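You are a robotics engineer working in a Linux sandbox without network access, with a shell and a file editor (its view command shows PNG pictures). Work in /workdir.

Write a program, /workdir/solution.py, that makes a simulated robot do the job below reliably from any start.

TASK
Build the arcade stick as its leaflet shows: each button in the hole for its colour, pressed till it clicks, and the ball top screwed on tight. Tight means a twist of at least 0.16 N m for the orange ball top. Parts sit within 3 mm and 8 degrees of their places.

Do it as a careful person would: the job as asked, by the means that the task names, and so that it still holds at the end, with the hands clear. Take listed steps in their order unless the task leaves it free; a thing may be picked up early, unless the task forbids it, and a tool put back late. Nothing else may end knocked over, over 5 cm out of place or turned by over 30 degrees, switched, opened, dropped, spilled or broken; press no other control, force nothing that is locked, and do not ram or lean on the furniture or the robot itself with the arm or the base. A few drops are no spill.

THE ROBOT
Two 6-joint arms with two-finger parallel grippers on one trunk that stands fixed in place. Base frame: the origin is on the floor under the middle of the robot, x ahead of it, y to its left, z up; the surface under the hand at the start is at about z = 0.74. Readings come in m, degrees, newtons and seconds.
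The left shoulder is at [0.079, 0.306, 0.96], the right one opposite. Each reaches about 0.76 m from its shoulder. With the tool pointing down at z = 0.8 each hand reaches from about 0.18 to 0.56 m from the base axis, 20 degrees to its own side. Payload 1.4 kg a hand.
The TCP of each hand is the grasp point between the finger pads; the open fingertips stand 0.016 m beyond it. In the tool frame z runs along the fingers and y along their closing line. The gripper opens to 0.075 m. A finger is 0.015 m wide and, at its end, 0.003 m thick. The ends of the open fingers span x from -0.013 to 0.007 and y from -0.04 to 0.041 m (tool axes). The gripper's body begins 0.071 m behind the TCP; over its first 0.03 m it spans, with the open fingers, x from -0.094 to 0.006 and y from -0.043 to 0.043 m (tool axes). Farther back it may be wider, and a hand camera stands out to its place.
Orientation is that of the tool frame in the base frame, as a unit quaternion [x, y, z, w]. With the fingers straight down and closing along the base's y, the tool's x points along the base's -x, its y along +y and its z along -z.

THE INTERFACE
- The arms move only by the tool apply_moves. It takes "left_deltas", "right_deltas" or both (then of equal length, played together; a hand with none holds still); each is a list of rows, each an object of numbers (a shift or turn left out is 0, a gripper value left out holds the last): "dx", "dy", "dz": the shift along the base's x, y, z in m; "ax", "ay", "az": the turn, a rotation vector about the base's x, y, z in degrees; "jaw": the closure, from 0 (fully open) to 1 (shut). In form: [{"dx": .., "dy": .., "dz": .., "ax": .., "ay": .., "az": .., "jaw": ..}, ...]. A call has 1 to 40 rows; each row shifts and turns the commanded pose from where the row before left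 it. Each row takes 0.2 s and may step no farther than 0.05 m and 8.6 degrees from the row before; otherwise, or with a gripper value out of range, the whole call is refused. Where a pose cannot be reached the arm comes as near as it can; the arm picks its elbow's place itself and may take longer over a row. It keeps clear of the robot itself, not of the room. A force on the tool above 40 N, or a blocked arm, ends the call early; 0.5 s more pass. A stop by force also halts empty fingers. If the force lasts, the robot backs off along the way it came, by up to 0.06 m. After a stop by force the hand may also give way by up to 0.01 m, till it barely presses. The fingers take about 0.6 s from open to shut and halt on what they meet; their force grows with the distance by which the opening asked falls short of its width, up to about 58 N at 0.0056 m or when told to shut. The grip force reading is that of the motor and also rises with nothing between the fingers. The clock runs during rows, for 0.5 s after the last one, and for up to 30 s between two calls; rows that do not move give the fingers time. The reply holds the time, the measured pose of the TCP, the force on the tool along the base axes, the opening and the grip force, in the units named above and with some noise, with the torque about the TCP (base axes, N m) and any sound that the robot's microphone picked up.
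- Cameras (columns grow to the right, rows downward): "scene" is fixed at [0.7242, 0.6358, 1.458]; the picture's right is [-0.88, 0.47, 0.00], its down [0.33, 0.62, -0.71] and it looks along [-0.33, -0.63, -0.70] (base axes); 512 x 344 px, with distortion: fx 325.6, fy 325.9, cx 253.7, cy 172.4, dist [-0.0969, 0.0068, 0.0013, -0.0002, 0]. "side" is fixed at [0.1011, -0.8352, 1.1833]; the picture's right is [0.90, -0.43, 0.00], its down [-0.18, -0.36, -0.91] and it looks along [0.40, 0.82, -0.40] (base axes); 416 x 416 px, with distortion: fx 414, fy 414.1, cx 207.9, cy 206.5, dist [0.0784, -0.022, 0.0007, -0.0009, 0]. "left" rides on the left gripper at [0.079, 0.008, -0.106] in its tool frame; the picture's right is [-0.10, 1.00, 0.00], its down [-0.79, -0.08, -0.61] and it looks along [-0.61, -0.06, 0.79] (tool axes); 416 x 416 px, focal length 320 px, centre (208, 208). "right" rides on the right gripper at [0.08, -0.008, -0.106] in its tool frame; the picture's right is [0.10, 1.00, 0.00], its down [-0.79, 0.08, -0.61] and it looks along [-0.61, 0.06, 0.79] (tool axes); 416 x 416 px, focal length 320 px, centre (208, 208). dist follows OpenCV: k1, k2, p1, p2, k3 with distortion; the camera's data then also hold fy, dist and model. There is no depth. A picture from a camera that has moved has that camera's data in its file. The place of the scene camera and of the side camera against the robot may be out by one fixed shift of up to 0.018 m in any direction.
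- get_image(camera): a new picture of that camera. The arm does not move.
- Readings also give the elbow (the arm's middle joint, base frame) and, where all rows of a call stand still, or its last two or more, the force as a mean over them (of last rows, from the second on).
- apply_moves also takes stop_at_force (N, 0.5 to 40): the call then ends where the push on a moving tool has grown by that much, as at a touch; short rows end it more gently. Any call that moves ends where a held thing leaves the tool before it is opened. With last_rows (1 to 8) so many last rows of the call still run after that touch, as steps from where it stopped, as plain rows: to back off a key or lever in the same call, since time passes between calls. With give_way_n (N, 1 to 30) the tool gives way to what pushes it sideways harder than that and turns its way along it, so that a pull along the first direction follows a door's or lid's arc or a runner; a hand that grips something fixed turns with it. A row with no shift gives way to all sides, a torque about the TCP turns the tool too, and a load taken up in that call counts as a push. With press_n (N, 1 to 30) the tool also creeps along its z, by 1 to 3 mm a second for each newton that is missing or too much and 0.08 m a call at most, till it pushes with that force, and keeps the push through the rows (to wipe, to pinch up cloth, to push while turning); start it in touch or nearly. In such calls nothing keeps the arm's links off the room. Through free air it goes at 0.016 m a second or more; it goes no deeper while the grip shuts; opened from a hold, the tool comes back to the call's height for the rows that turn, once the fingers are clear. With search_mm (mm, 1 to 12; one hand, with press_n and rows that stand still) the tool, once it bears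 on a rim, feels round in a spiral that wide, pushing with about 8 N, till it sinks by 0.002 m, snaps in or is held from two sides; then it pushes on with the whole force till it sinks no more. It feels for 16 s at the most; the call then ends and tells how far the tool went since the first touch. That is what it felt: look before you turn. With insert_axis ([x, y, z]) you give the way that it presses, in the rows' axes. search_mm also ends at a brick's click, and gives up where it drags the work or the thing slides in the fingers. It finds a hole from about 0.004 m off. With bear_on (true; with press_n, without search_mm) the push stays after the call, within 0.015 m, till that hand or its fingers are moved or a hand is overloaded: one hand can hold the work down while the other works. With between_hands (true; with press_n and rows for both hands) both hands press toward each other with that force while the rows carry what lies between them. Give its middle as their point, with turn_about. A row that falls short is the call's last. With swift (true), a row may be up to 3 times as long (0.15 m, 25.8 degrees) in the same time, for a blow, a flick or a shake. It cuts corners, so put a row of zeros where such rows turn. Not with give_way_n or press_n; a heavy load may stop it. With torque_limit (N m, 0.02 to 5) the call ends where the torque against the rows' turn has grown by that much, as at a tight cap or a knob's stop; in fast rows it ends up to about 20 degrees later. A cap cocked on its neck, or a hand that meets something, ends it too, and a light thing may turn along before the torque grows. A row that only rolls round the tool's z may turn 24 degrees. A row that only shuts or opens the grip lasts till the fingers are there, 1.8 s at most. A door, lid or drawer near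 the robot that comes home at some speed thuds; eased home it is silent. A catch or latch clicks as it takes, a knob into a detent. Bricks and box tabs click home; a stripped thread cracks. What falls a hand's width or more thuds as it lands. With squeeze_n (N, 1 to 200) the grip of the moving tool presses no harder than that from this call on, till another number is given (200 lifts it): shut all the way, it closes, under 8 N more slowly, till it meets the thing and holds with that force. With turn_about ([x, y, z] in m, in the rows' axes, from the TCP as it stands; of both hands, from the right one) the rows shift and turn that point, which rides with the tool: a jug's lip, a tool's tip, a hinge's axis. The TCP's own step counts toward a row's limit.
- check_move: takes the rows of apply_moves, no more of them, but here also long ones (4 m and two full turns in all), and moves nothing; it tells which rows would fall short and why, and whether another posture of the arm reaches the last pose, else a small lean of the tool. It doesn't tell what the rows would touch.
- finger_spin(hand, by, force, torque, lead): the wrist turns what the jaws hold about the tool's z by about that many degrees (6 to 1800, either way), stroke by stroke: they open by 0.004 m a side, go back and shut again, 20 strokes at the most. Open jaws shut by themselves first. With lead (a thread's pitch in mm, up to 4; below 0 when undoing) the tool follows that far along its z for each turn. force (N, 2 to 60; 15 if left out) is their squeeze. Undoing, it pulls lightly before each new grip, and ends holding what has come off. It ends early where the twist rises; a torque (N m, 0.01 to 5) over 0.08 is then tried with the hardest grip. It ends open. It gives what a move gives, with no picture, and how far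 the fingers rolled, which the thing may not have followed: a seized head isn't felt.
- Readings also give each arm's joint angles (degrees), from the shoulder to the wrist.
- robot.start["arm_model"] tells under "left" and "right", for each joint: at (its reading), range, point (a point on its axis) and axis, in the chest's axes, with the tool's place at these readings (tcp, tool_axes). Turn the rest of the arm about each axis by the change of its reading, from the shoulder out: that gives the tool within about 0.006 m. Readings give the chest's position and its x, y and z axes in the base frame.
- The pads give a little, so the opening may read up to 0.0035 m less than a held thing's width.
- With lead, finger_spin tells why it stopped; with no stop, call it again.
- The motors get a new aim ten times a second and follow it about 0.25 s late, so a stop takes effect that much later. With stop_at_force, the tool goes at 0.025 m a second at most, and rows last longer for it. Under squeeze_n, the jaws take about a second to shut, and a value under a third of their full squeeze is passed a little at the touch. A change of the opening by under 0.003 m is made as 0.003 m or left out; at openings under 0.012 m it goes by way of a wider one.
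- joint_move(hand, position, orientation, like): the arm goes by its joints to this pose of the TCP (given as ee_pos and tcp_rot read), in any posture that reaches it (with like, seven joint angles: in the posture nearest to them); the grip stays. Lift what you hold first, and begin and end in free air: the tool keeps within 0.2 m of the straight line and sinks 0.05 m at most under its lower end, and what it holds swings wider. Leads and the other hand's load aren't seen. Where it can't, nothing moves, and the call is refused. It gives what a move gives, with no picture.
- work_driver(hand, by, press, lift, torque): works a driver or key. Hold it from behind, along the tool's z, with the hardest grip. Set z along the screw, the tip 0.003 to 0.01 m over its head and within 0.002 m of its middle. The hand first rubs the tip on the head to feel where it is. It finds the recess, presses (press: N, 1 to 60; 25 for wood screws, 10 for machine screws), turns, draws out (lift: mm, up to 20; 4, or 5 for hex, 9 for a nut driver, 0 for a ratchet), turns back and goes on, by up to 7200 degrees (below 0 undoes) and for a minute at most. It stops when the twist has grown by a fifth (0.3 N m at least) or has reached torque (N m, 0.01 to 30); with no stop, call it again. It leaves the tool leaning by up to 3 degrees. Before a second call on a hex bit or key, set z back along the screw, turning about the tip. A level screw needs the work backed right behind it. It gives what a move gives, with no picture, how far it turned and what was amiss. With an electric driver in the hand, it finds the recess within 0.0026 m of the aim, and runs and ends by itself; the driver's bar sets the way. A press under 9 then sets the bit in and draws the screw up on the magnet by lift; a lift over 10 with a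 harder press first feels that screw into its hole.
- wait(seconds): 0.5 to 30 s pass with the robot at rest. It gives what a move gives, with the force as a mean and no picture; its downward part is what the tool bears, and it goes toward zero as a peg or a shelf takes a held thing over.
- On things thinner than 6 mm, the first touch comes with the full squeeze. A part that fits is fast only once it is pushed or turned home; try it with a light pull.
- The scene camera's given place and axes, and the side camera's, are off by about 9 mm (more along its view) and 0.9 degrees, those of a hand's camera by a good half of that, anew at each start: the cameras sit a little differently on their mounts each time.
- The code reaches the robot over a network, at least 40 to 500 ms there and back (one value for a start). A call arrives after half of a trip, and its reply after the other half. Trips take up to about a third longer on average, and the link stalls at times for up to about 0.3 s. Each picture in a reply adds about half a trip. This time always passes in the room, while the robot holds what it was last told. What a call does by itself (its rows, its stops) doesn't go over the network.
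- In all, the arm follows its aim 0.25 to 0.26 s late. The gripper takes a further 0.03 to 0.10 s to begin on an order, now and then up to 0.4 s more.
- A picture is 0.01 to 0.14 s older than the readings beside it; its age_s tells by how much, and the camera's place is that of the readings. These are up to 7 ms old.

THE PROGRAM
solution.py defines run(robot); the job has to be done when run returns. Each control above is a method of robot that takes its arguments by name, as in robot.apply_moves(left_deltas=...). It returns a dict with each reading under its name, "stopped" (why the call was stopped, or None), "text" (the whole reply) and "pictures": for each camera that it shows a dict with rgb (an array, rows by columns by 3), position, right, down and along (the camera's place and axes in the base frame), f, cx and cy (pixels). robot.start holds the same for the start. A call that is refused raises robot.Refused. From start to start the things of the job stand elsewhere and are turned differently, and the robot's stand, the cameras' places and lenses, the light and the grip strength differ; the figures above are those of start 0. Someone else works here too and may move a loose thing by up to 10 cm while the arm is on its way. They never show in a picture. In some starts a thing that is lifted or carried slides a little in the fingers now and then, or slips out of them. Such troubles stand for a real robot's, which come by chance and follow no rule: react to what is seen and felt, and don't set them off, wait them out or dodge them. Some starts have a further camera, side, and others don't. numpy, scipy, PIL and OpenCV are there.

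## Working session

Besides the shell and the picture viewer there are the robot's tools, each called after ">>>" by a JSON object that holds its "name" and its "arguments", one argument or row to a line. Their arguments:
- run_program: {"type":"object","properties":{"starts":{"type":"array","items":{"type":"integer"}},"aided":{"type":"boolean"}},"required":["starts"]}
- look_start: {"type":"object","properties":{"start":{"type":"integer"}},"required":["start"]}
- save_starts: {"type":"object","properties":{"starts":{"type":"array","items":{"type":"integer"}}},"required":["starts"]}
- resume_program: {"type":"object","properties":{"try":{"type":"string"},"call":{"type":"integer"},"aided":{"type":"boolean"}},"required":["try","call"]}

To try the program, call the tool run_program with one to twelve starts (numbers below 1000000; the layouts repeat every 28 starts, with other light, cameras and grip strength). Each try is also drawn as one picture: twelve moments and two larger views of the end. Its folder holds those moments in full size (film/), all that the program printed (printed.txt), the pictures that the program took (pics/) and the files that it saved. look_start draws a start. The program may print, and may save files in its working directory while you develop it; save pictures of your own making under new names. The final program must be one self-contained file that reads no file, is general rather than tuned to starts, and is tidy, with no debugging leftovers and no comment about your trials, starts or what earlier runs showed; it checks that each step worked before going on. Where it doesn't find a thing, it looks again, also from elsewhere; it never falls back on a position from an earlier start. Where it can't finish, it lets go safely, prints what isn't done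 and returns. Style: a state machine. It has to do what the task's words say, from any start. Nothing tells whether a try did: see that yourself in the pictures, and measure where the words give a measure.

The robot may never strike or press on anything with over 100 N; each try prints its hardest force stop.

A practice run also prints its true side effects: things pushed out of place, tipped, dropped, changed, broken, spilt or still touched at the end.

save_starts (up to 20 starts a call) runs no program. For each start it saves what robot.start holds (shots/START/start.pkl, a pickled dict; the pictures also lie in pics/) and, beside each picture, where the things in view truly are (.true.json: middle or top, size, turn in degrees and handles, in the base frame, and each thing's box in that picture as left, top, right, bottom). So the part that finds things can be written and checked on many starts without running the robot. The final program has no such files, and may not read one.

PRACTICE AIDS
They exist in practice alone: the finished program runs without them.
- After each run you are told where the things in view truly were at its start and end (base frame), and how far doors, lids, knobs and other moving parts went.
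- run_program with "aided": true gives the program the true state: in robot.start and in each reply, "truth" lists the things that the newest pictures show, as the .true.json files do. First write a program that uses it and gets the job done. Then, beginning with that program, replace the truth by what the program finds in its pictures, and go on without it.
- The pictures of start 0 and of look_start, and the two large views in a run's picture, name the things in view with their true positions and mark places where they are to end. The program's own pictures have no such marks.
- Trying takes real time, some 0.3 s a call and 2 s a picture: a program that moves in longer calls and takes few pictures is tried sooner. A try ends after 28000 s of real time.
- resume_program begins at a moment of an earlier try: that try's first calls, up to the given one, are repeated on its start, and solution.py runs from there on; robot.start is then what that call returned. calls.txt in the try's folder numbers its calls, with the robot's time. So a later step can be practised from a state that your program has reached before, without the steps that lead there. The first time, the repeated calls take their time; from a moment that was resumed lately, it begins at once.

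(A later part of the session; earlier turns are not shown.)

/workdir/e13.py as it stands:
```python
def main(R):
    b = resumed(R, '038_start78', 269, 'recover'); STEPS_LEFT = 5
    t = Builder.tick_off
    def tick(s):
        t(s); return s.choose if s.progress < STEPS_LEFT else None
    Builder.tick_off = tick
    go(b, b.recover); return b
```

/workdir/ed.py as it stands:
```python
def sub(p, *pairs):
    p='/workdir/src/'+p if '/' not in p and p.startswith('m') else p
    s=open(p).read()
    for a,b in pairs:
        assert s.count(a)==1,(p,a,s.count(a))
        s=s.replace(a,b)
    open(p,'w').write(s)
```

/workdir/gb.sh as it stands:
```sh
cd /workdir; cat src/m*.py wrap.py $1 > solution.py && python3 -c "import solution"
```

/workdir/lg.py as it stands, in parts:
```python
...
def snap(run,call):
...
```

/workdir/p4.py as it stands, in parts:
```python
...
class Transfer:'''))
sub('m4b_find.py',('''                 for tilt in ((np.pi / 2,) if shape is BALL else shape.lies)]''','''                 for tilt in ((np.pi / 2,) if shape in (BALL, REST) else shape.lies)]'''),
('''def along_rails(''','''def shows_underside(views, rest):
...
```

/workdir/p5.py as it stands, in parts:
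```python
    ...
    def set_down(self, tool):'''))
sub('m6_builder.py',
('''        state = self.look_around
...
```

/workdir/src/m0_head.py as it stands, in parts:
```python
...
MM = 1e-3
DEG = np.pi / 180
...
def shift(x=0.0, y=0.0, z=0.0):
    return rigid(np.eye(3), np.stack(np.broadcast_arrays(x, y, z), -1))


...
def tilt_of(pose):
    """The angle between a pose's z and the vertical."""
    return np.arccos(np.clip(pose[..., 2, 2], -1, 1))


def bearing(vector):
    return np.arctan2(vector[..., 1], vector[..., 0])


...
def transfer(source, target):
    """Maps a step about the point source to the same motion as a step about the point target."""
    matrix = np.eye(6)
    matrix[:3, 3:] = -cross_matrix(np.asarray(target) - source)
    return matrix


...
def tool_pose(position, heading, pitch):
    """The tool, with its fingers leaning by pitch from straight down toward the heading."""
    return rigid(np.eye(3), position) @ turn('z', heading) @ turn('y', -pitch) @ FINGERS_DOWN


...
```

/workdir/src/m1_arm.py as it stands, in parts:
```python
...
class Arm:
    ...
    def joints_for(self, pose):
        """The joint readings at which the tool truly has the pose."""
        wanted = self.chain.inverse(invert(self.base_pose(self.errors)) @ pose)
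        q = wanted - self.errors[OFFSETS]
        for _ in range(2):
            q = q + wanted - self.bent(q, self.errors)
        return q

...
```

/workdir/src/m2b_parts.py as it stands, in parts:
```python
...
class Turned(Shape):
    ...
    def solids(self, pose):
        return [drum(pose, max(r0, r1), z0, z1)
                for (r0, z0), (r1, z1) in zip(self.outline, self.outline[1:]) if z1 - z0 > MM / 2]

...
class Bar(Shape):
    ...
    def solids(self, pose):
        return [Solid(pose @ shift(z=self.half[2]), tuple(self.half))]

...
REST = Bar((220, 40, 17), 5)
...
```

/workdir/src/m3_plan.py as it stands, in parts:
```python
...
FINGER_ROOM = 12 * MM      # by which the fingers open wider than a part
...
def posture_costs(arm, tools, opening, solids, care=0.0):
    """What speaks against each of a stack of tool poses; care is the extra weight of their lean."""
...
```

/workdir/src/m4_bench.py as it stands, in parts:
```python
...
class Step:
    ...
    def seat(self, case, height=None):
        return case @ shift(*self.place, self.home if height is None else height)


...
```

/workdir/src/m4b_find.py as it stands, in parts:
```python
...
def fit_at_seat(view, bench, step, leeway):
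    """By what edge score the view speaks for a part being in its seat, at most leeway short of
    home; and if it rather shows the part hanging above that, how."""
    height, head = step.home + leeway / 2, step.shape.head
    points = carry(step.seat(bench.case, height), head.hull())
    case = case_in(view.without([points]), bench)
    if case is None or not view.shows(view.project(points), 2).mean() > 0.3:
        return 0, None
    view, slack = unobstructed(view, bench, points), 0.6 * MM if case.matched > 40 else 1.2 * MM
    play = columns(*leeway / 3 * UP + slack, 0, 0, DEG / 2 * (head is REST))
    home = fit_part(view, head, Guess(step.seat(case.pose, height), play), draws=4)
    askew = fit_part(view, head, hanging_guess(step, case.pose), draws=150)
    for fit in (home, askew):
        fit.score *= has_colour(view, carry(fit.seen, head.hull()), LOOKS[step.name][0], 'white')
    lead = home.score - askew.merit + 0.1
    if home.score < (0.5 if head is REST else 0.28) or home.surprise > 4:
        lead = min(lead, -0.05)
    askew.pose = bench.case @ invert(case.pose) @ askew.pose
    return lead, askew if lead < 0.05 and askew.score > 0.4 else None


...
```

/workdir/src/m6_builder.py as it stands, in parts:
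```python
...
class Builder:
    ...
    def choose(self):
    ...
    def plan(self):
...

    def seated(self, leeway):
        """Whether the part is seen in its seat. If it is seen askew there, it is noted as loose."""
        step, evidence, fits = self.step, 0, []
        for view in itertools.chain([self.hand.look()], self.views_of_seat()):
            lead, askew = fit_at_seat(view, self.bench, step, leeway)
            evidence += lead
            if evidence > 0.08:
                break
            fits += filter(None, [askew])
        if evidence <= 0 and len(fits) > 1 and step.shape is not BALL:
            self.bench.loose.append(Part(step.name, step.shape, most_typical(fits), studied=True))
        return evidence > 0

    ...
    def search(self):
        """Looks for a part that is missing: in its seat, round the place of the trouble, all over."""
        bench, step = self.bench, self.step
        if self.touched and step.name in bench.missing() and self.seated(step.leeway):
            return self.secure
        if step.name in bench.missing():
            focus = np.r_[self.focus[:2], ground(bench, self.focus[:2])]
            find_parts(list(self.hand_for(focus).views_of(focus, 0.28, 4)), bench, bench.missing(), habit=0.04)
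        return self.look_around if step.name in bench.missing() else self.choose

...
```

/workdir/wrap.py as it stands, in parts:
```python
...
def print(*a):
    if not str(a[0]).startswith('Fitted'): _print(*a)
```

>>> {"name": "resume_program", "arguments": {
  "try": "038_start88",
  "call": 320,
  "aided": true
}}

```text
start 88: the program ran to its end; ended at 1012 s after 77 calls; force stops 0; side effects: none; picture: runs/040_start88/film.png
truly, at the start (base frame, m): grey arcade stick case middle [0.368, -0.118, 0.789], turned 33.0 degrees; black shaft cover middle [0.446, 0.185, 0.755], turned -31.0 degrees; white dust washer middle [0.583, 0.175, 0.755], turned -90.0 degrees; wooden palm rest middle [0.316, 0.346, 0.748], turned 3.0 degrees; red arcade button middle [0.624, -0.3, 0.756], turned 53.0 degrees; yellow arcade button middle [0.649, 0.146, 0.756], turned 172.0 degrees; green arcade button middle [0.521, -0.363, 0.756], turned -68.0 degrees; blue arcade button middle [0.303, -0.376, 0.756], turned 128.0 degrees; green arcade button middle [0.505, 0.318, 0.756], turned -54.0 degrees; blue arcade button middle [0.427, -0.353, 0.756], turned 79.0 degrees; red arcade button middle [0.633, -0.152, 0.756], turned 35.0 degrees; yellow arcade button middle [0.433, 0.121, 0.756], turned -143.0 degrees; small white arcade button middle [0.369, -0.319, 0.756], turned -41.0 degrees; small purple arcade button middle [0.371, 0.085, 0.756], turned 139.0 degrees; orange ball top middle [0.185, 0.117, 0.756], turned 81.0 degrees; black pickup middle [0.43, -0.54, 0.757], turned -90.0 degrees
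truly, at the end (base frame, m): grey arcade stick case middle [0.368, -0.118, 0.789], turned 33.0 degrees; black shaft cover middle [0.446, 0.185, 0.755], turned -31.0 degrees; white dust washer middle [0.583, 0.175, 0.755], turned -90.0 degrees; wooden palm rest middle [0.316, 0.346, 0.748], turned 3.0 degrees; red arcade button middle [0.624, -0.3, 0.756], turned 53.0 degrees; yellow arcade button middle [0.649, 0.146, 0.756], turned 172.0 degrees; green arcade button middle [0.414, -0.048, 0.791], turned -20.0 degrees; blue arcade button middle [0.402, -0.106, 0.791], turned 64.0 degrees; green arcade button middle [0.374, -0.138, 0.791], turned -110.0 degrees; blue arcade button middle [0.453, -0.033, 0.791], turned 70.0 degrees; red arcade button middle [0.352, -0.103, 0.791], turned 59.0 degrees; yellow arcade button middle [0.38, -0.07, 0.791], turned -67.0 degrees; small white arcade button middle [0.221, -0.121, 0.791], turned 19.0 degrees; small purple arcade button middle [0.276, -0.086, 0.791], turned 75.0 degrees; orange ball top middle [0.185, 0.117, 0.756], turned 81.0 degrees; lever parts board middle [0.555, 0.175, 0.747], turned -90.0 degrees
Setback: the blue button has not clicked.
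Setback: the blue button has not clicked.
calls 395 clock 1011 real 57 setbacks {7: 4} off: ['red button 87/0', 'yellow button 96/0', 'shaft cover 384/0', 'dust washer 451/0', 'ball top 303/0', 'palm rest 537/0']; worst of the rest 1.2 []
```

```bash
cd /workdir; grep -v colour runs/040_start88/trace.txt | cut -c1-140; sed -i "s/'038_start88', 320/'038_start78', 269/; s/STEPS_LEFT = 8/STEPS_LEFT = 5/" e13.py; sh gb.sh e13.py
```

```text
320-323 recover 1s  
323-325 reassess 1s  
325-328 search 2s 0.39/0.8 0.49/2.0 0.44/1.7 0.47/2.2 
328-334 press 6s  SETBACK the blue button has not clicked
334-337 recover 1s  
337-339 reassess 1s  
339-346 search 6s 0.33/2.0 0.57/1.9 0.44/1.7 0.79/1.8 0.45/0.5 0.15/4.0 
346-352 press 6s  SETBACK the blue button has not clicked
352-355 recover 1s  
355-357 reassess 1s  
357-365 search 6s 0.27/1.3 0.61/2.0 0.46/0.4 0.51/2.0 0.48/2.4 0.71/2.1 
365-365 choose 0s  === blue button 
365-365 plan 1s  right cost 7.2 lean 27 direct
365-374 pick 5s  
374-390 bring 17s 0.41/2.0 0.42/1.5 0.44/2.4 0.43/2.1 0.44/1.8 0.56/5.8 
390-391 inspect 1s 0.71/1.0 0.75/3.2 
391-395 press 2s  
```

>>> {"name": "resume_program", "arguments": {
  "try": "038_start78",
  "call": 269,
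  "aided": true
}}

```text
start 78: the program ran to its end; ended at 783 s after 59 calls; force stops 0; side effects: none; picture: runs/041_start78/film.png
truly, at the start (base frame, m): grey arcade stick case middle [0.431, -0.095, 0.789], turned 168.0 degrees; black shaft cover middle [0.536, 0.124, 0.755], turned 136.0 degrees; white dust washer middle [0.658, 0.168, 0.755], turned -90.0 degrees; wooden palm rest middle [0.54, 0.283, 0.748], turned -5.0 degrees; red arcade button middle [0.599, -0.319, 0.756], turned 115.0 degrees; yellow arcade button middle [0.411, 0.2, 0.756], turned 0.0 degrees; green arcade button middle [0.571, -0.419, 0.756], turned 141.0 degrees; blue arcade button middle [0.472, -0.401, 0.756], turned 105.0 degrees; green arcade button middle [0.401, 0.074, 0.756], turned -11.0 degrees; blue arcade button middle [0.44, -0.332, 0.756], turned -156.0 degrees; red arcade button middle [0.664, -0.152, 0.756], turned -119.0 degrees; yellow arcade button middle [0.562, 0.371, 0.756], turned -74.0 degrees; small white arcade button middle [0.53, -0.29, 0.756], turned 110.0 degrees; small purple arcade button middle [0.383, 0.274, 0.756], turned 46.0 degrees; orange ball top middle [0.669, -0.018, 0.756], turned -2.0 degrees; black pickup middle [0.48, -0.54, 0.757], turned -90.0 degrees
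truly, at the end (base frame, m): grey arcade stick case middle [0.431, -0.095, 0.789], turned 168.0 degrees; black shaft cover middle [0.536, 0.124, 0.755], turned 136.0 degrees; white dust washer middle [0.658, 0.168, 0.755], turned -90.0 degrees; wooden palm rest middle [0.54, 0.283, 0.748], turned -5.0 degrees; red arcade button middle [0.599, -0.319, 0.756], turned 115.0 degrees; yellow arcade button middle [0.389, -0.121, 0.791], turned -36.0 degrees; green arcade button middle [0.571, -0.419, 0.756], turned 141.0 degrees; blue arcade button middle [0.472, -0.401, 0.756], turned 105.0 degrees; green arcade button middle [0.349, -0.112, 0.791], turned 175.0 degrees; blue arcade button middle [0.44, -0.332, 0.756], turned -156.0 degrees; red arcade button middle [0.432, -0.117, 0.791], turned -122.0 degrees; yellow arcade button middle [0.562, 0.371, 0.756], turned -74.0 degrees; small white arcade button middle [0.538, -0.196, 0.791], turned -167.0 degrees; small purple arcade button middle [0.474, -0.182, 0.791], turned -34.0 degrees; orange ball top middle [0.669, -0.018, 0.756], turned -2.0 degrees; lever parts board middle [0.63, 0.168, 0.747], turned -90.0 degrees
Setback: the green button has not clicked.
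calls 326 clock 783 real 35 setbacks {1: 1, 4: 3} off: ['blue button 272/0', 'green button 98/0', 'blue button 258/0', 'red button 88/0', 'yellow button 96/0', 'shaft cover 260/0', 'dust washer 330/0', 'ball top 205/0', 'palm rest 325/0']; worst of the rest 1.0 []
```

```bash
cd /workdir; grep -v colour runs/041_start78/trace.txt | cut -c1-140
```

```text
269-272 recover 1s  
272-276 reassess 2s  
276-284 search 6s 0.44/1.9 0.45/2.0 0.43/0.9 0.52/2.3 0.49/1.6 0.67/2.7 
284-290 press 5s  SETBACK the green button has not clicked
290-293 recover 1s  
293-295 reassess 1s  
295-302 search 5s 0.35/1.9 0.57/1.7 0.44/2.3 0.74/2.1 0.44/2.6 0.75/1.6 
302-302 choose 0s  === green button 
302-302 plan 1s  right cost 6.6 lean 14 direct
302-311 pick 4s  
311-319 bring 6s 0.29/1.1 0.30/1.6 0.30/1.1 
319-322 inspect 2s 0.53/0.7 0.66/3.2 0.63/0.8 0.72/3.9 
322-326 press 2s  
```

```bash
cd /workdir; python3 - <<'E'
from ed import sub
sub('m4b_find.py',('''    lead = home.score - askew.merit + 0.1
    if home.score < (0.5 if head is REST else 0.28) or home.surprise > 4:
        lead = min(lead, -0.05)
''','''    plain = home.score > (0.5 if head is REST else 0.28) and home.surprise < 4
    lead = min(home.score - askew.merit + 0.1, 0.12 if plain else -0.05)
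'''))
sub('m6_builder.py',('''    def seated(self, leeway):
        """Whether the part is seen in its seat. If it is seen askew there, it is noted as loose."""
        step, evidence, fits = self.step, 0, []
''','''    def seated(self, leeway, evidence=0.0):
        """Whether the views, on top of the evidence given, speak for the part being in its seat.
        If it is seen askew there, it is noted as loose."""
        step, fits = self.step, []
'''),("self.seated(step.leeway):\n            return self.secure\n        if step.name","self.seated(step.leeway, -0.1):\n            return self.secure\n        if step.name"))
E
grep -v colour runs/038_start77/trace.txt | grep -B6 -A6 "falls short" | cut -c1-140; grep -v colour runs/038_start81/trace.txt | grep -B4 -A10 "not in its seat" | cut -c1-140
```

```text
146-155 pick 5s 0.81/0.5 0.79/0.5 0.79/1.1 
155-163 bring 5s 0.46/0.7 
163-164 inspect 0s 0.77/1.3 0.78/1.9 
164-168 press 2s  
168-168 choose 0s  === yellow button 
168-168 plan 1s  left cost 11.2 lean 20 direct
168-171 pick 2s  SETBACK the left arm falls short
171-174 recover 1s  
174-177 reassess 1s  
177-177 choose 0s  === yellow button 
177-177 plan 1s  left cost 17.2 lean 20 direct
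177-178 pick 1s  SETBACK the left arm falls short
178-181 recover 1s  
181-184 reassess 1s  
184-184 choose 0s  === yellow button 
184-184 plan 1s  left cost 17.2 lean 20 direct
184-211 make_room 50s  
211-211 plan 1s  left cost 17.2 lean 20 direct
229-229 choose 0s  === blue button 
229-229 plan 2s  right cost 8.4 lean 40 direct
229-244 pick 8s 0.55/0.4 0.53/1.0 0.55/0.9 0.54/0.8 0.56/2.4 0.51/1.9 
244-252 bring 6s 0.22/1.2 0.52/1.5 
252-260 inspect 7s 0.43/1.5 0.62/2.9 0.48/1.0 0.68/2.0 0.30/1.4 0.58/3.8 SETBACK the blue button is not in its seat
260-263 recover 1s  
263-265 reassess 2s  
265-265 choose 0s  === blue button 
265-265 plan 3s  right cost 4.1 lean 9 direct
265-276 pick 5s  
276-284 bring 6s 0.43/3.7 0.43/3.3 
284-285 inspect 1s 0.66/1.1 0.72/2.5 
285-289 press 3s  
289-289 choose 0s  === green button 
289-289 plan 2s  right cost 3.4 lean 10 direct
```

```bash
cd /workdir; python3 lg.py calls 038_start77 168 179 | cut -c1-230; python3 lg.py calls 038_start77 212 222 | cut -c1-160; sed -n '/^class Arm/,$p' src/m1_arm.py | sed -n '/def slack/,$p'
```

```text
168 l 6 d [-0.5 -0.3 34.2]  p [373.3 392.2 857.3] F [0.1, -0.6, 0.1] Tz 0.0 w 0.0
169 l 22 d [-184.3  -88.   -33.5] jaw 0.39 p [189.8 304.4 826.7] F [1.0, 0.3, -0.9] Tz -0.03 w 45.7
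170 get_image
171 l 13 d [ -4.9   2.6 -31.9]  p [186.4 305.4 822.5] F [0.0, -0.2, -0.4] Tz 0.04 w 45.7 left hand out of reach, approached as far as the arm can: row 3 (row 3: the arm would meet the robot's body; short by 0.003 m and 0.0 degrees
172 l 1 d [0. 0. 0.]  p [186.4 305.4 822.5] F [0.9, 0.8, 1.7] Tz 0.01 w 45.7
173 l 1 d [0. 0. 0.] jaw 0.39 p [186.4 305.5 822.5] F [-0.4, -0.2, -0.5] Tz 0.06 w 45.7
174 l 6 d [ 0.6  0.2 80.2]  p [186.5 305.8 901.1] F [0.5, 0.7, -0.8] Tz 0.01 w 45.7
175 joint_move
176 l 10 d [131.8  51.   48.3] jaw 0.00 p [316.8 355.9 948.1] F [-0.9, -1.1, -0.7] Tz 0.01 w 74.9
177 get_image
178 l 14 d [-128.1  -52.2 -123. ] jaw 0.39 p [193.5 304.7 828.8] F [0.0, 0.3, 0.1] Tz 0.02 w 45.7 left hand out of reach, approached as far as the arm can: row 14 (row 14: the arm would meet the robot's body; short by 0.003 m and 
179 l 1 d [0. 0. 0.]  p [193.5 304.7 828.8] F [-0.5, 0.1, 0.5] Tz 0.03 w 45.7
212 l 22 d [-247.3   11.2  -90.5] jaw 0.39 p [194.4 304.1 826.1] F [1.1, -1.5, -1.2] Tz 0.03 w 45.9
213 get_image
214 l 13 d [ -6.    1.5 -31.1]  p [188.8 304.6 796.6] F [0.1, -0.5, 0.5] Tz 0.01 w 45.9
215 get_image
216 l 8 d [ -4.2   2.9 -19.2]  p [184.3 307.2 776.8] F [-0.7, 0.3, 1.4] Tz 0.02 w 45.9
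217 get_image
218 l 1 d [ 1.4 -0.6  0.7]  p [184.5 307.2 777. ] F [0.6, 0.0, -1.5] Tz 0.01 w 45.9
219 l 1 d [0. 0. 0.] jaw 1.00 p [185.  306.9 777.1] F [-0.4, -0.3, 0.5] Tz -0.04 w 31.3
220 l 6 d [10.9 -4.9 49.2]  p [195.6 303.7 825.1] F [-0.4, 0.5, -0.5] Tz 0.01 w 31.3
221 l 25 d [235.8  69.6  29.1]  p [429.8 370.  856.7] F [-1.2, 0.2, -0.1] Tz 0.0 w 31.1
222 l 6 d [  1.2   1.9 -14.6]  p [433.3 372.2 842.6] F [-0.8, -0.4, -0.1] Tz 0.01 w 31.1
    def slack(self, q):
        bend = self.bent(q, self.errors)[..., 2] - np.angle(self.chain.links[1] / self.chain.links[0])
        return np.minimum(self.chain.slack(q), (bend - 10 * DEG) / 2)

    def mount(self, errors=None):
        return displaced(self.given_mount, (self.errors if errors is None else errors)[..., MOUNT])

    def camera(self, q, errors=None):
        return self.true_pose(q, errors) @ self.mount(errors)

    def play(self, q):
        """Steps of the camera (as columns) that the error model cannot foresee."""
        camera, tool = self.camera(q)[:3, 3], self.true_pose(q)[:3, 3]
        return np.c_[transfer(tool, camera) * UNMODELLED,
                     transfer(self.chain.base, camera)[:, 5] * BACKLASH]

    def doubt(self, q):
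        """Steps of the camera (as columns) that span all that is unknown about its pose."""
        trials = self.camera(q, self.errors + 0.1 * self.error_spread.T)
        return np.c_[10 * step_between(self.camera(q), trials).T, self.play(q)]

    def calibrate(self, case, case_spread):
        """Fits the errors to the sightings of the case and of the fingers; returns the case's pose."""
        q = np.array([s.q for s in self.sightings])
        seen = case @ np.array([s.camera for s in self.sightings])
        weights = np.array([np.linalg.inv(np.linalg.cholesky(s.noise)) for s in self.sightings])
        spread = np.r_[ERROR_SPREAD, case_spread]
        mean = np.r_[ERROR_MEAN, np.zeros(6)]

        def misfits(x):
            x = x * spread + mean
            moved = displaced(case, x[:, None, 22:]) @ invert(case) @ seen
            steps = step_between(moved, self.camera(q, x[:, None, :22]))
            steps = (weights @ steps[..., None])[..., 0]
            if self.finger_fit is None:
                return steps
            mount, weight = self.finger_fit
            fingers = step_between(mount, self.mount(x[:, :22])) @ weight.T
            return np.concatenate([steps, fingers[:, None]], 1)

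        x = np.zeros(len(mean))
        for tolerance in (1e4, 1e4, 100, 30, 30, 30):
            trials = misfits(x + 1e-3 * np.eye(len(x) + 1, len(x), -1))
            trust = 1 / np.sqrt(1 + (trials[0] ** 2).sum(-1, keepdims=True) / tolerance)
            slope = ((trials[1:] - trials[0]) * trust / 1e-3).reshape(len(x), -1)
            information = slope @ slope.T + np.eye(len(x))
            x = x - np.linalg.solve(information, slope @ (trials[0] * trust).ravel() + x)
        self.errors = (x * spread + mean)[:22]
        self.error_spread = ERROR_SPREAD[:, None] * np.linalg.cholesky(
            np.linalg.inv(information)[:22, :22])
        self.misfits = length(trials[0])
        self.calibrated = (self.misfits < 4).sum() > max(5, 0.7 * len(self.misfits))
        return displaced(case, x[22:] * case_spread)

    # -- readings

    def read(self, name):
        return self.link.state[f'{self.side}_{name}']

    @property
    def reading(self):
        return rigid(Rotation.from_quat(self.read('tcp_rot')).as_matrix(), self.read('ee_pos'))

    @property
    def q(self):
        return self.chain.inverse(self.reading)

    @property
    def pose(self):
        return self.true_pose(self.q)

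    @property
    def opening(self):
        return self.read('gripper_width')

    # -- motion

    def rows(self, steps, opening=None, **options):
        """Plays steps of the commanded pose; returns why they were stopped, if they were.

        The robot rounds each row, so what is lost in one is made up in the next.
        """
        rows, wanted, command = [], self.command, self.command
        for step in steps:
            wanted = displaced(wanted, step)
            reachable = self.chain.forward(self.chain.inverse(wanted, LEAST_BEND))
            row = np.rint(step_between(command, reachable) / ROW_UNITS / ROW_GRAIN) * ROW_GRAIN
            command = displaced(command, row * ROW_UNITS)
            rows.append(dict(zip(('dx', 'dy', 'dz', 'ax', 'ay', 'az'), row.round(4).tolist())))
        if opening is not None:
            rows[0]['jaw'] = float(np.clip(1 - opening / FULL_OPENING, 0, 1))
        for first in range(0, len(rows), 40):
            reply = self.link.call('apply_moves', **{f'{self.side}_deltas': rows[first:first + 40]},
                                   **options)
            stopped = reply['stopped'] or 'out of reach' in reply['text'] and 'falls short'
            if stopped:
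                self.command, self.in_step = self.reading, False
                return stopped
        self.command = command
        return None

    def get_in_step(self):
        """In free air, makes the robot's commanded pose and the one kept here the same again."""
        if not self.in_step:
            self.command = self.reading
            self.link.call('joint_move', hand=self.side, position=self.read('ee_pos'),
                           orientation=self.read('tcp_rot'), like=self.read('joint angles'))
            self.in_step = True

    def follow(self, path, stride=40 * MM, swing=7 * DEG, **options):
        """Goes through the joint readings of the path."""
        steps, last = [], self.command
        for pose in self.chain.forward(np.atleast_2d(path)):
            step = step_between(last, pose)
            count = int(max(length(step[:3]) / stride, length(step[3:]) / swing)) + 1
            steps += [step / count] * count
            last = pose
        return self.rows(steps, **options)

    def go(self, pose, **options):
        """Commands a pose nearby; friction leaves the tool a little short of it."""
        return self.follow(self.joints_for(pose), **options)

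    def descend(self, pose, **options):
        """Goes on down slowly, sideways first. The tool keeps its lag, so it ends at the pose."""
        step = step_between(self.reading, self.chain.forward(self.joints_for(pose)))
        count = max(int(abs(step[2]) / (2.5 * MM)), 1) + 1
        level = step * [1, 1, 0, 1, 1, 1]
        early = min(count, int(max(length(level[:3]) / (2 * MM), length(level[3:]) / DEG)) + 1)
        return self.rows([(step - level) / count + level * (k < early) / early for k in range(count)],
                         **options)

    def bear(self, poses, forces, **options):
        """Goes through poses at which the tool is held up, and pushes there with the forces."""
        q = self.joints_for(poses)
        nudged = self.chain.forward(q[:, None] + 1e-4 * np.eye(6))[..., :3, 3]
        levers = (nudged - self.chain.forward(q)[:, None, :3, 3]) / 1e-4
        torques = (levers @ np.asarray(forces)[..., None])[..., 0]
        return self.follow(q + torques / STIFFNESS, **options)

    def grip(self, opening, **options):
        """Works the fingers where the tool is, with no pull left in the joints."""
        lag = step_between(self.command, self.reading)
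        count = int(max(length(lag[:3]) / (30 * MM), length(lag[3:]) / (7 * DEG))) + 1
        self.rows([lag / count] * count)
        return self.rows([np.zeros(6)], opening=opening, **options)


ROW_UNITS = np.array([1, 1, 1, DEG, DEG, DEG])
ROW_GRAIN = np.repeat([1e-4, 0.01], 3)
FULL_OPENING = 75 * MM


class Link:
    """The robot, with its newest readings and what its microphone has picked up."""

    def __init__(self, robot):
        self.robot, self.state, self.sounds = robot, dict(robot.start), []

    def call(self, name, **arguments):
        reply = getattr(self.robot, name)(**arguments)
        self.state.update(reply)
        if reply.get('heard'):
            self.sounds.append(str(reply['heard']))
        return reply
```

```bash
cd /workdir; sed -n 1,66p src/m3_plan.py; cat > t74.py <<'E'
from lg import *
b=snap('038_start77',168); b.choose(); part=b.part; arm=b.hands[0].arm
print(part.place)
for pitch in (-30,-20,-10,0,10,20,30,40):
    out=[]
    for head in range(-90,91,15):
        t=tool_pose(part.place,head*DEG,pitch*DEG)@shift(z=-9*MM)
        out.append(posture_costs(arm,t[None],part.shape.width+FINGER_ROOM,b.bench.solids(part))[0])
    print(pitch,np.round(out,1))
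b.plan(); t=b.transfer.take; print(bearing(-t[:3,0])/DEG, 180-tilt_of(t)/DEG, t[:3,2], arm.joints_for(t)/DEG)
E
python3 t74.py
```

```text
# ---------------------------------------------------------------------------------------------
# Keeping clear of things

def finger_surface():
    """Points on a finger (mm), each with the room that it needs."""
    points = []
    for z in (16, 10, 3, -5, -14, -24, -36, -48, -60):
        far = np.interp(z, (-60, -20, 10, 16), (-92, -43, -11, -7))
        thick = np.interp(z, (-50, -28, -16, 8, 16), (23, 14.5, 8.6, 3.8, 3))
        room = np.interp(z, (-50, 3), (5, 0))
        for t in np.linspace(0, 1, int((6.5 - far) / (7 + room * 2)) + 2):
            x = 6.5 + t * (far - 6.5)
            points.append((x, thick + t * (min(thick, 1.5 + thick / 2) - thick), z, room))
            if t in (0, 1):
                points.append((x, 0, z, room))
    return np.array(points)


FINGER_SURFACE = finger_surface()
FINGER_ROOM = 12 * MM      # by which the fingers open wider than a part
BODY_BALLS = np.array([(x, y, -94, 33) for x in (-72, -44, -16) for y in (-28, 28)]
                      + [(-44, 0, -135, 55)] + [(x, 0, -125, 12) for x in (22, 44, 66)]) * MM
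HOUSING = shift(z=-24 * MM)      # the camera's body is behind its lens


def hand_balls(arm, opening):
    """Balls (x, y, z, radius) in the tool's frame that cover the hand and its camera."""
    fingers = [np.c_[points, FINGER_SURFACE[:, 3] * MM]
               for points in finger_points(FINGER_SURFACE[:, :3], opening)]
    lens, housing = arm.given_mount[:3, 3], (arm.given_mount @ HOUSING)[:3, 3]
    return np.vstack(fingers + [BODY_BALLS, np.r_[lens, 6 * MM], np.r_[housing, 16 * MM]])


def link_balls(arm, q):
    """Balls along the forearm and the wrist, for a stack of joint readings."""
    elbow, forearm, wrist = np.moveaxis(arm.chain.joint_places(q), -2, 0)
    places = np.stack([elbow + t * (forearm - elbow) for t in np.linspace(0, 1, 5)] + [wrist], -2)
    return places, np.full(6, 55 * MM)


def clearance(arm, q, balls, solids, limit=20 * MM):
    """For each of a stack of joint readings, the least room between arm and things, up to limit."""
    links, link_radii = link_balls(arm, q)
    points = np.concatenate([carry(arm.true_pose(q), balls[:, :3]), links], 1).reshape(-1, 3)
    radii = np.tile(np.r_[balls[:, 3], link_radii], len(q))
    room = np.minimum(points[:, 2] - radii - TABLE, limit)
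    low, high = (points.T.astype(np.float32, 'C') + np.float32(sign * (radii + limit)) for sign in (-1, 1))
    lowest, highest = low.min(1, initial=np.inf), high.max(1, initial=-np.inf)
    for solid in solids:
        first, last = np.float32(solid.bounds)
        if (lowest < last).all() and (highest > first).all():
            near = np.flatnonzero(((low < last[:, None]) & (high > first[:, None])).all(0))
            room[near] = np.minimum(room[near], solid.distance(points[near]) - radii[near])
    return room.reshape(len(q), len(balls) + len(link_radii)).min(1)


def apart(first, last):
    """How far the hand moves, at the most, between joint readings."""
    return abs(last - first) @ [0.6, 0.6, 0.4, 0.25, 0.2, 0.12]


def between(first, last, spacing):
    """Joint readings from first (left out) to last, no farther apart than spacing."""
    return np.linspace(first, last, int(apart(first, last) / spacing) + 2)[1:]


[0.179 0.309 0.762]
-30 [inf inf inf inf inf inf inf inf inf inf inf inf inf]
-20 [inf inf inf inf inf inf inf inf inf inf inf inf inf]
-10 [inf inf inf inf inf inf inf inf inf inf inf inf inf]
0 [inf inf inf inf inf inf inf inf inf inf inf inf inf]
10 [inf inf inf inf inf inf inf inf inf inf inf inf inf]
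20 [inf inf inf inf inf inf inf inf inf inf inf inf inf]
30 [inf inf inf inf inf inf inf inf inf inf inf inf inf]
40 [inf inf inf inf inf inf inf inf inf inf inf inf inf]
-25.806055215046836 19.99999999999997 [-0.308  0.149 -0.94 ] [  8.733  22.916 141.437  37.413  94.513 -17.866]
```

```bash
cd /workdir && ls && wc -l src/*.py
```

```text
W.pkl
col.pkl
dev.py
e10.py
e11.py
e12.py
e13.py
e6.py
e7.py
e8.py
e9.py
ed.py
g1.py
g2.py
g3.py
g4.py
gb.sh
lab.py
lb.sh
lg.py
old
p1.py
p2.py
p3.py
p4.py
p5.py
pics
rows.pkl
runs
shots
solution.py
src
start0
sv.py
t1.py
t10.py
t11.py
t12.py
t13.py
t14.py
t15.py
t16.py
t17.py
t18.py
t19.py
t20.py
t21.py
t22.py
t23.py
t24.py
t25.py
t26.py
t27.py
t28.py
t29.py
t30.py
t31.py
t32.py
t33.py
t34.py
t35.py
t36.py
t37.py
t38.py
t39.py
t40.py
t41.py
t42.py
t43.py
t44.py
t45.py
t46.py
t47.py
t48.py
t49.py
t5.py
t50.py
t51.py
t52.py
t53.py
t54.py
t55.py
t56.py
t57.py
t58.py
t59.py
t6.py
t60.py
t61.py
t62.py
t63.py
t64.py
t65.py
t66.py
t67.py
t68.py
t69.py
t7.py
t70.pkl
t70.py
t70b.py
t70c.py
t71.pkl
t71.py
t72.pkl
t72.py
t72b.py
t73.pkl
t73.py
t74.py
t8.py
t9.py
tools.py
tr.py
tt.py
v
wrap.py
   188 src/m0_head.py
   295 src/m1_arm.py
   332 src/m2_see.py
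   257 src/m2b_parts.py
    70 src/m2c_search.py
   296 src/m3_plan.py
    94 src/m4_bench.py
   406 src/m4b_find.py
   338 src/m5_hand.py
   366 src/m6_builder.py
  2642 total
```

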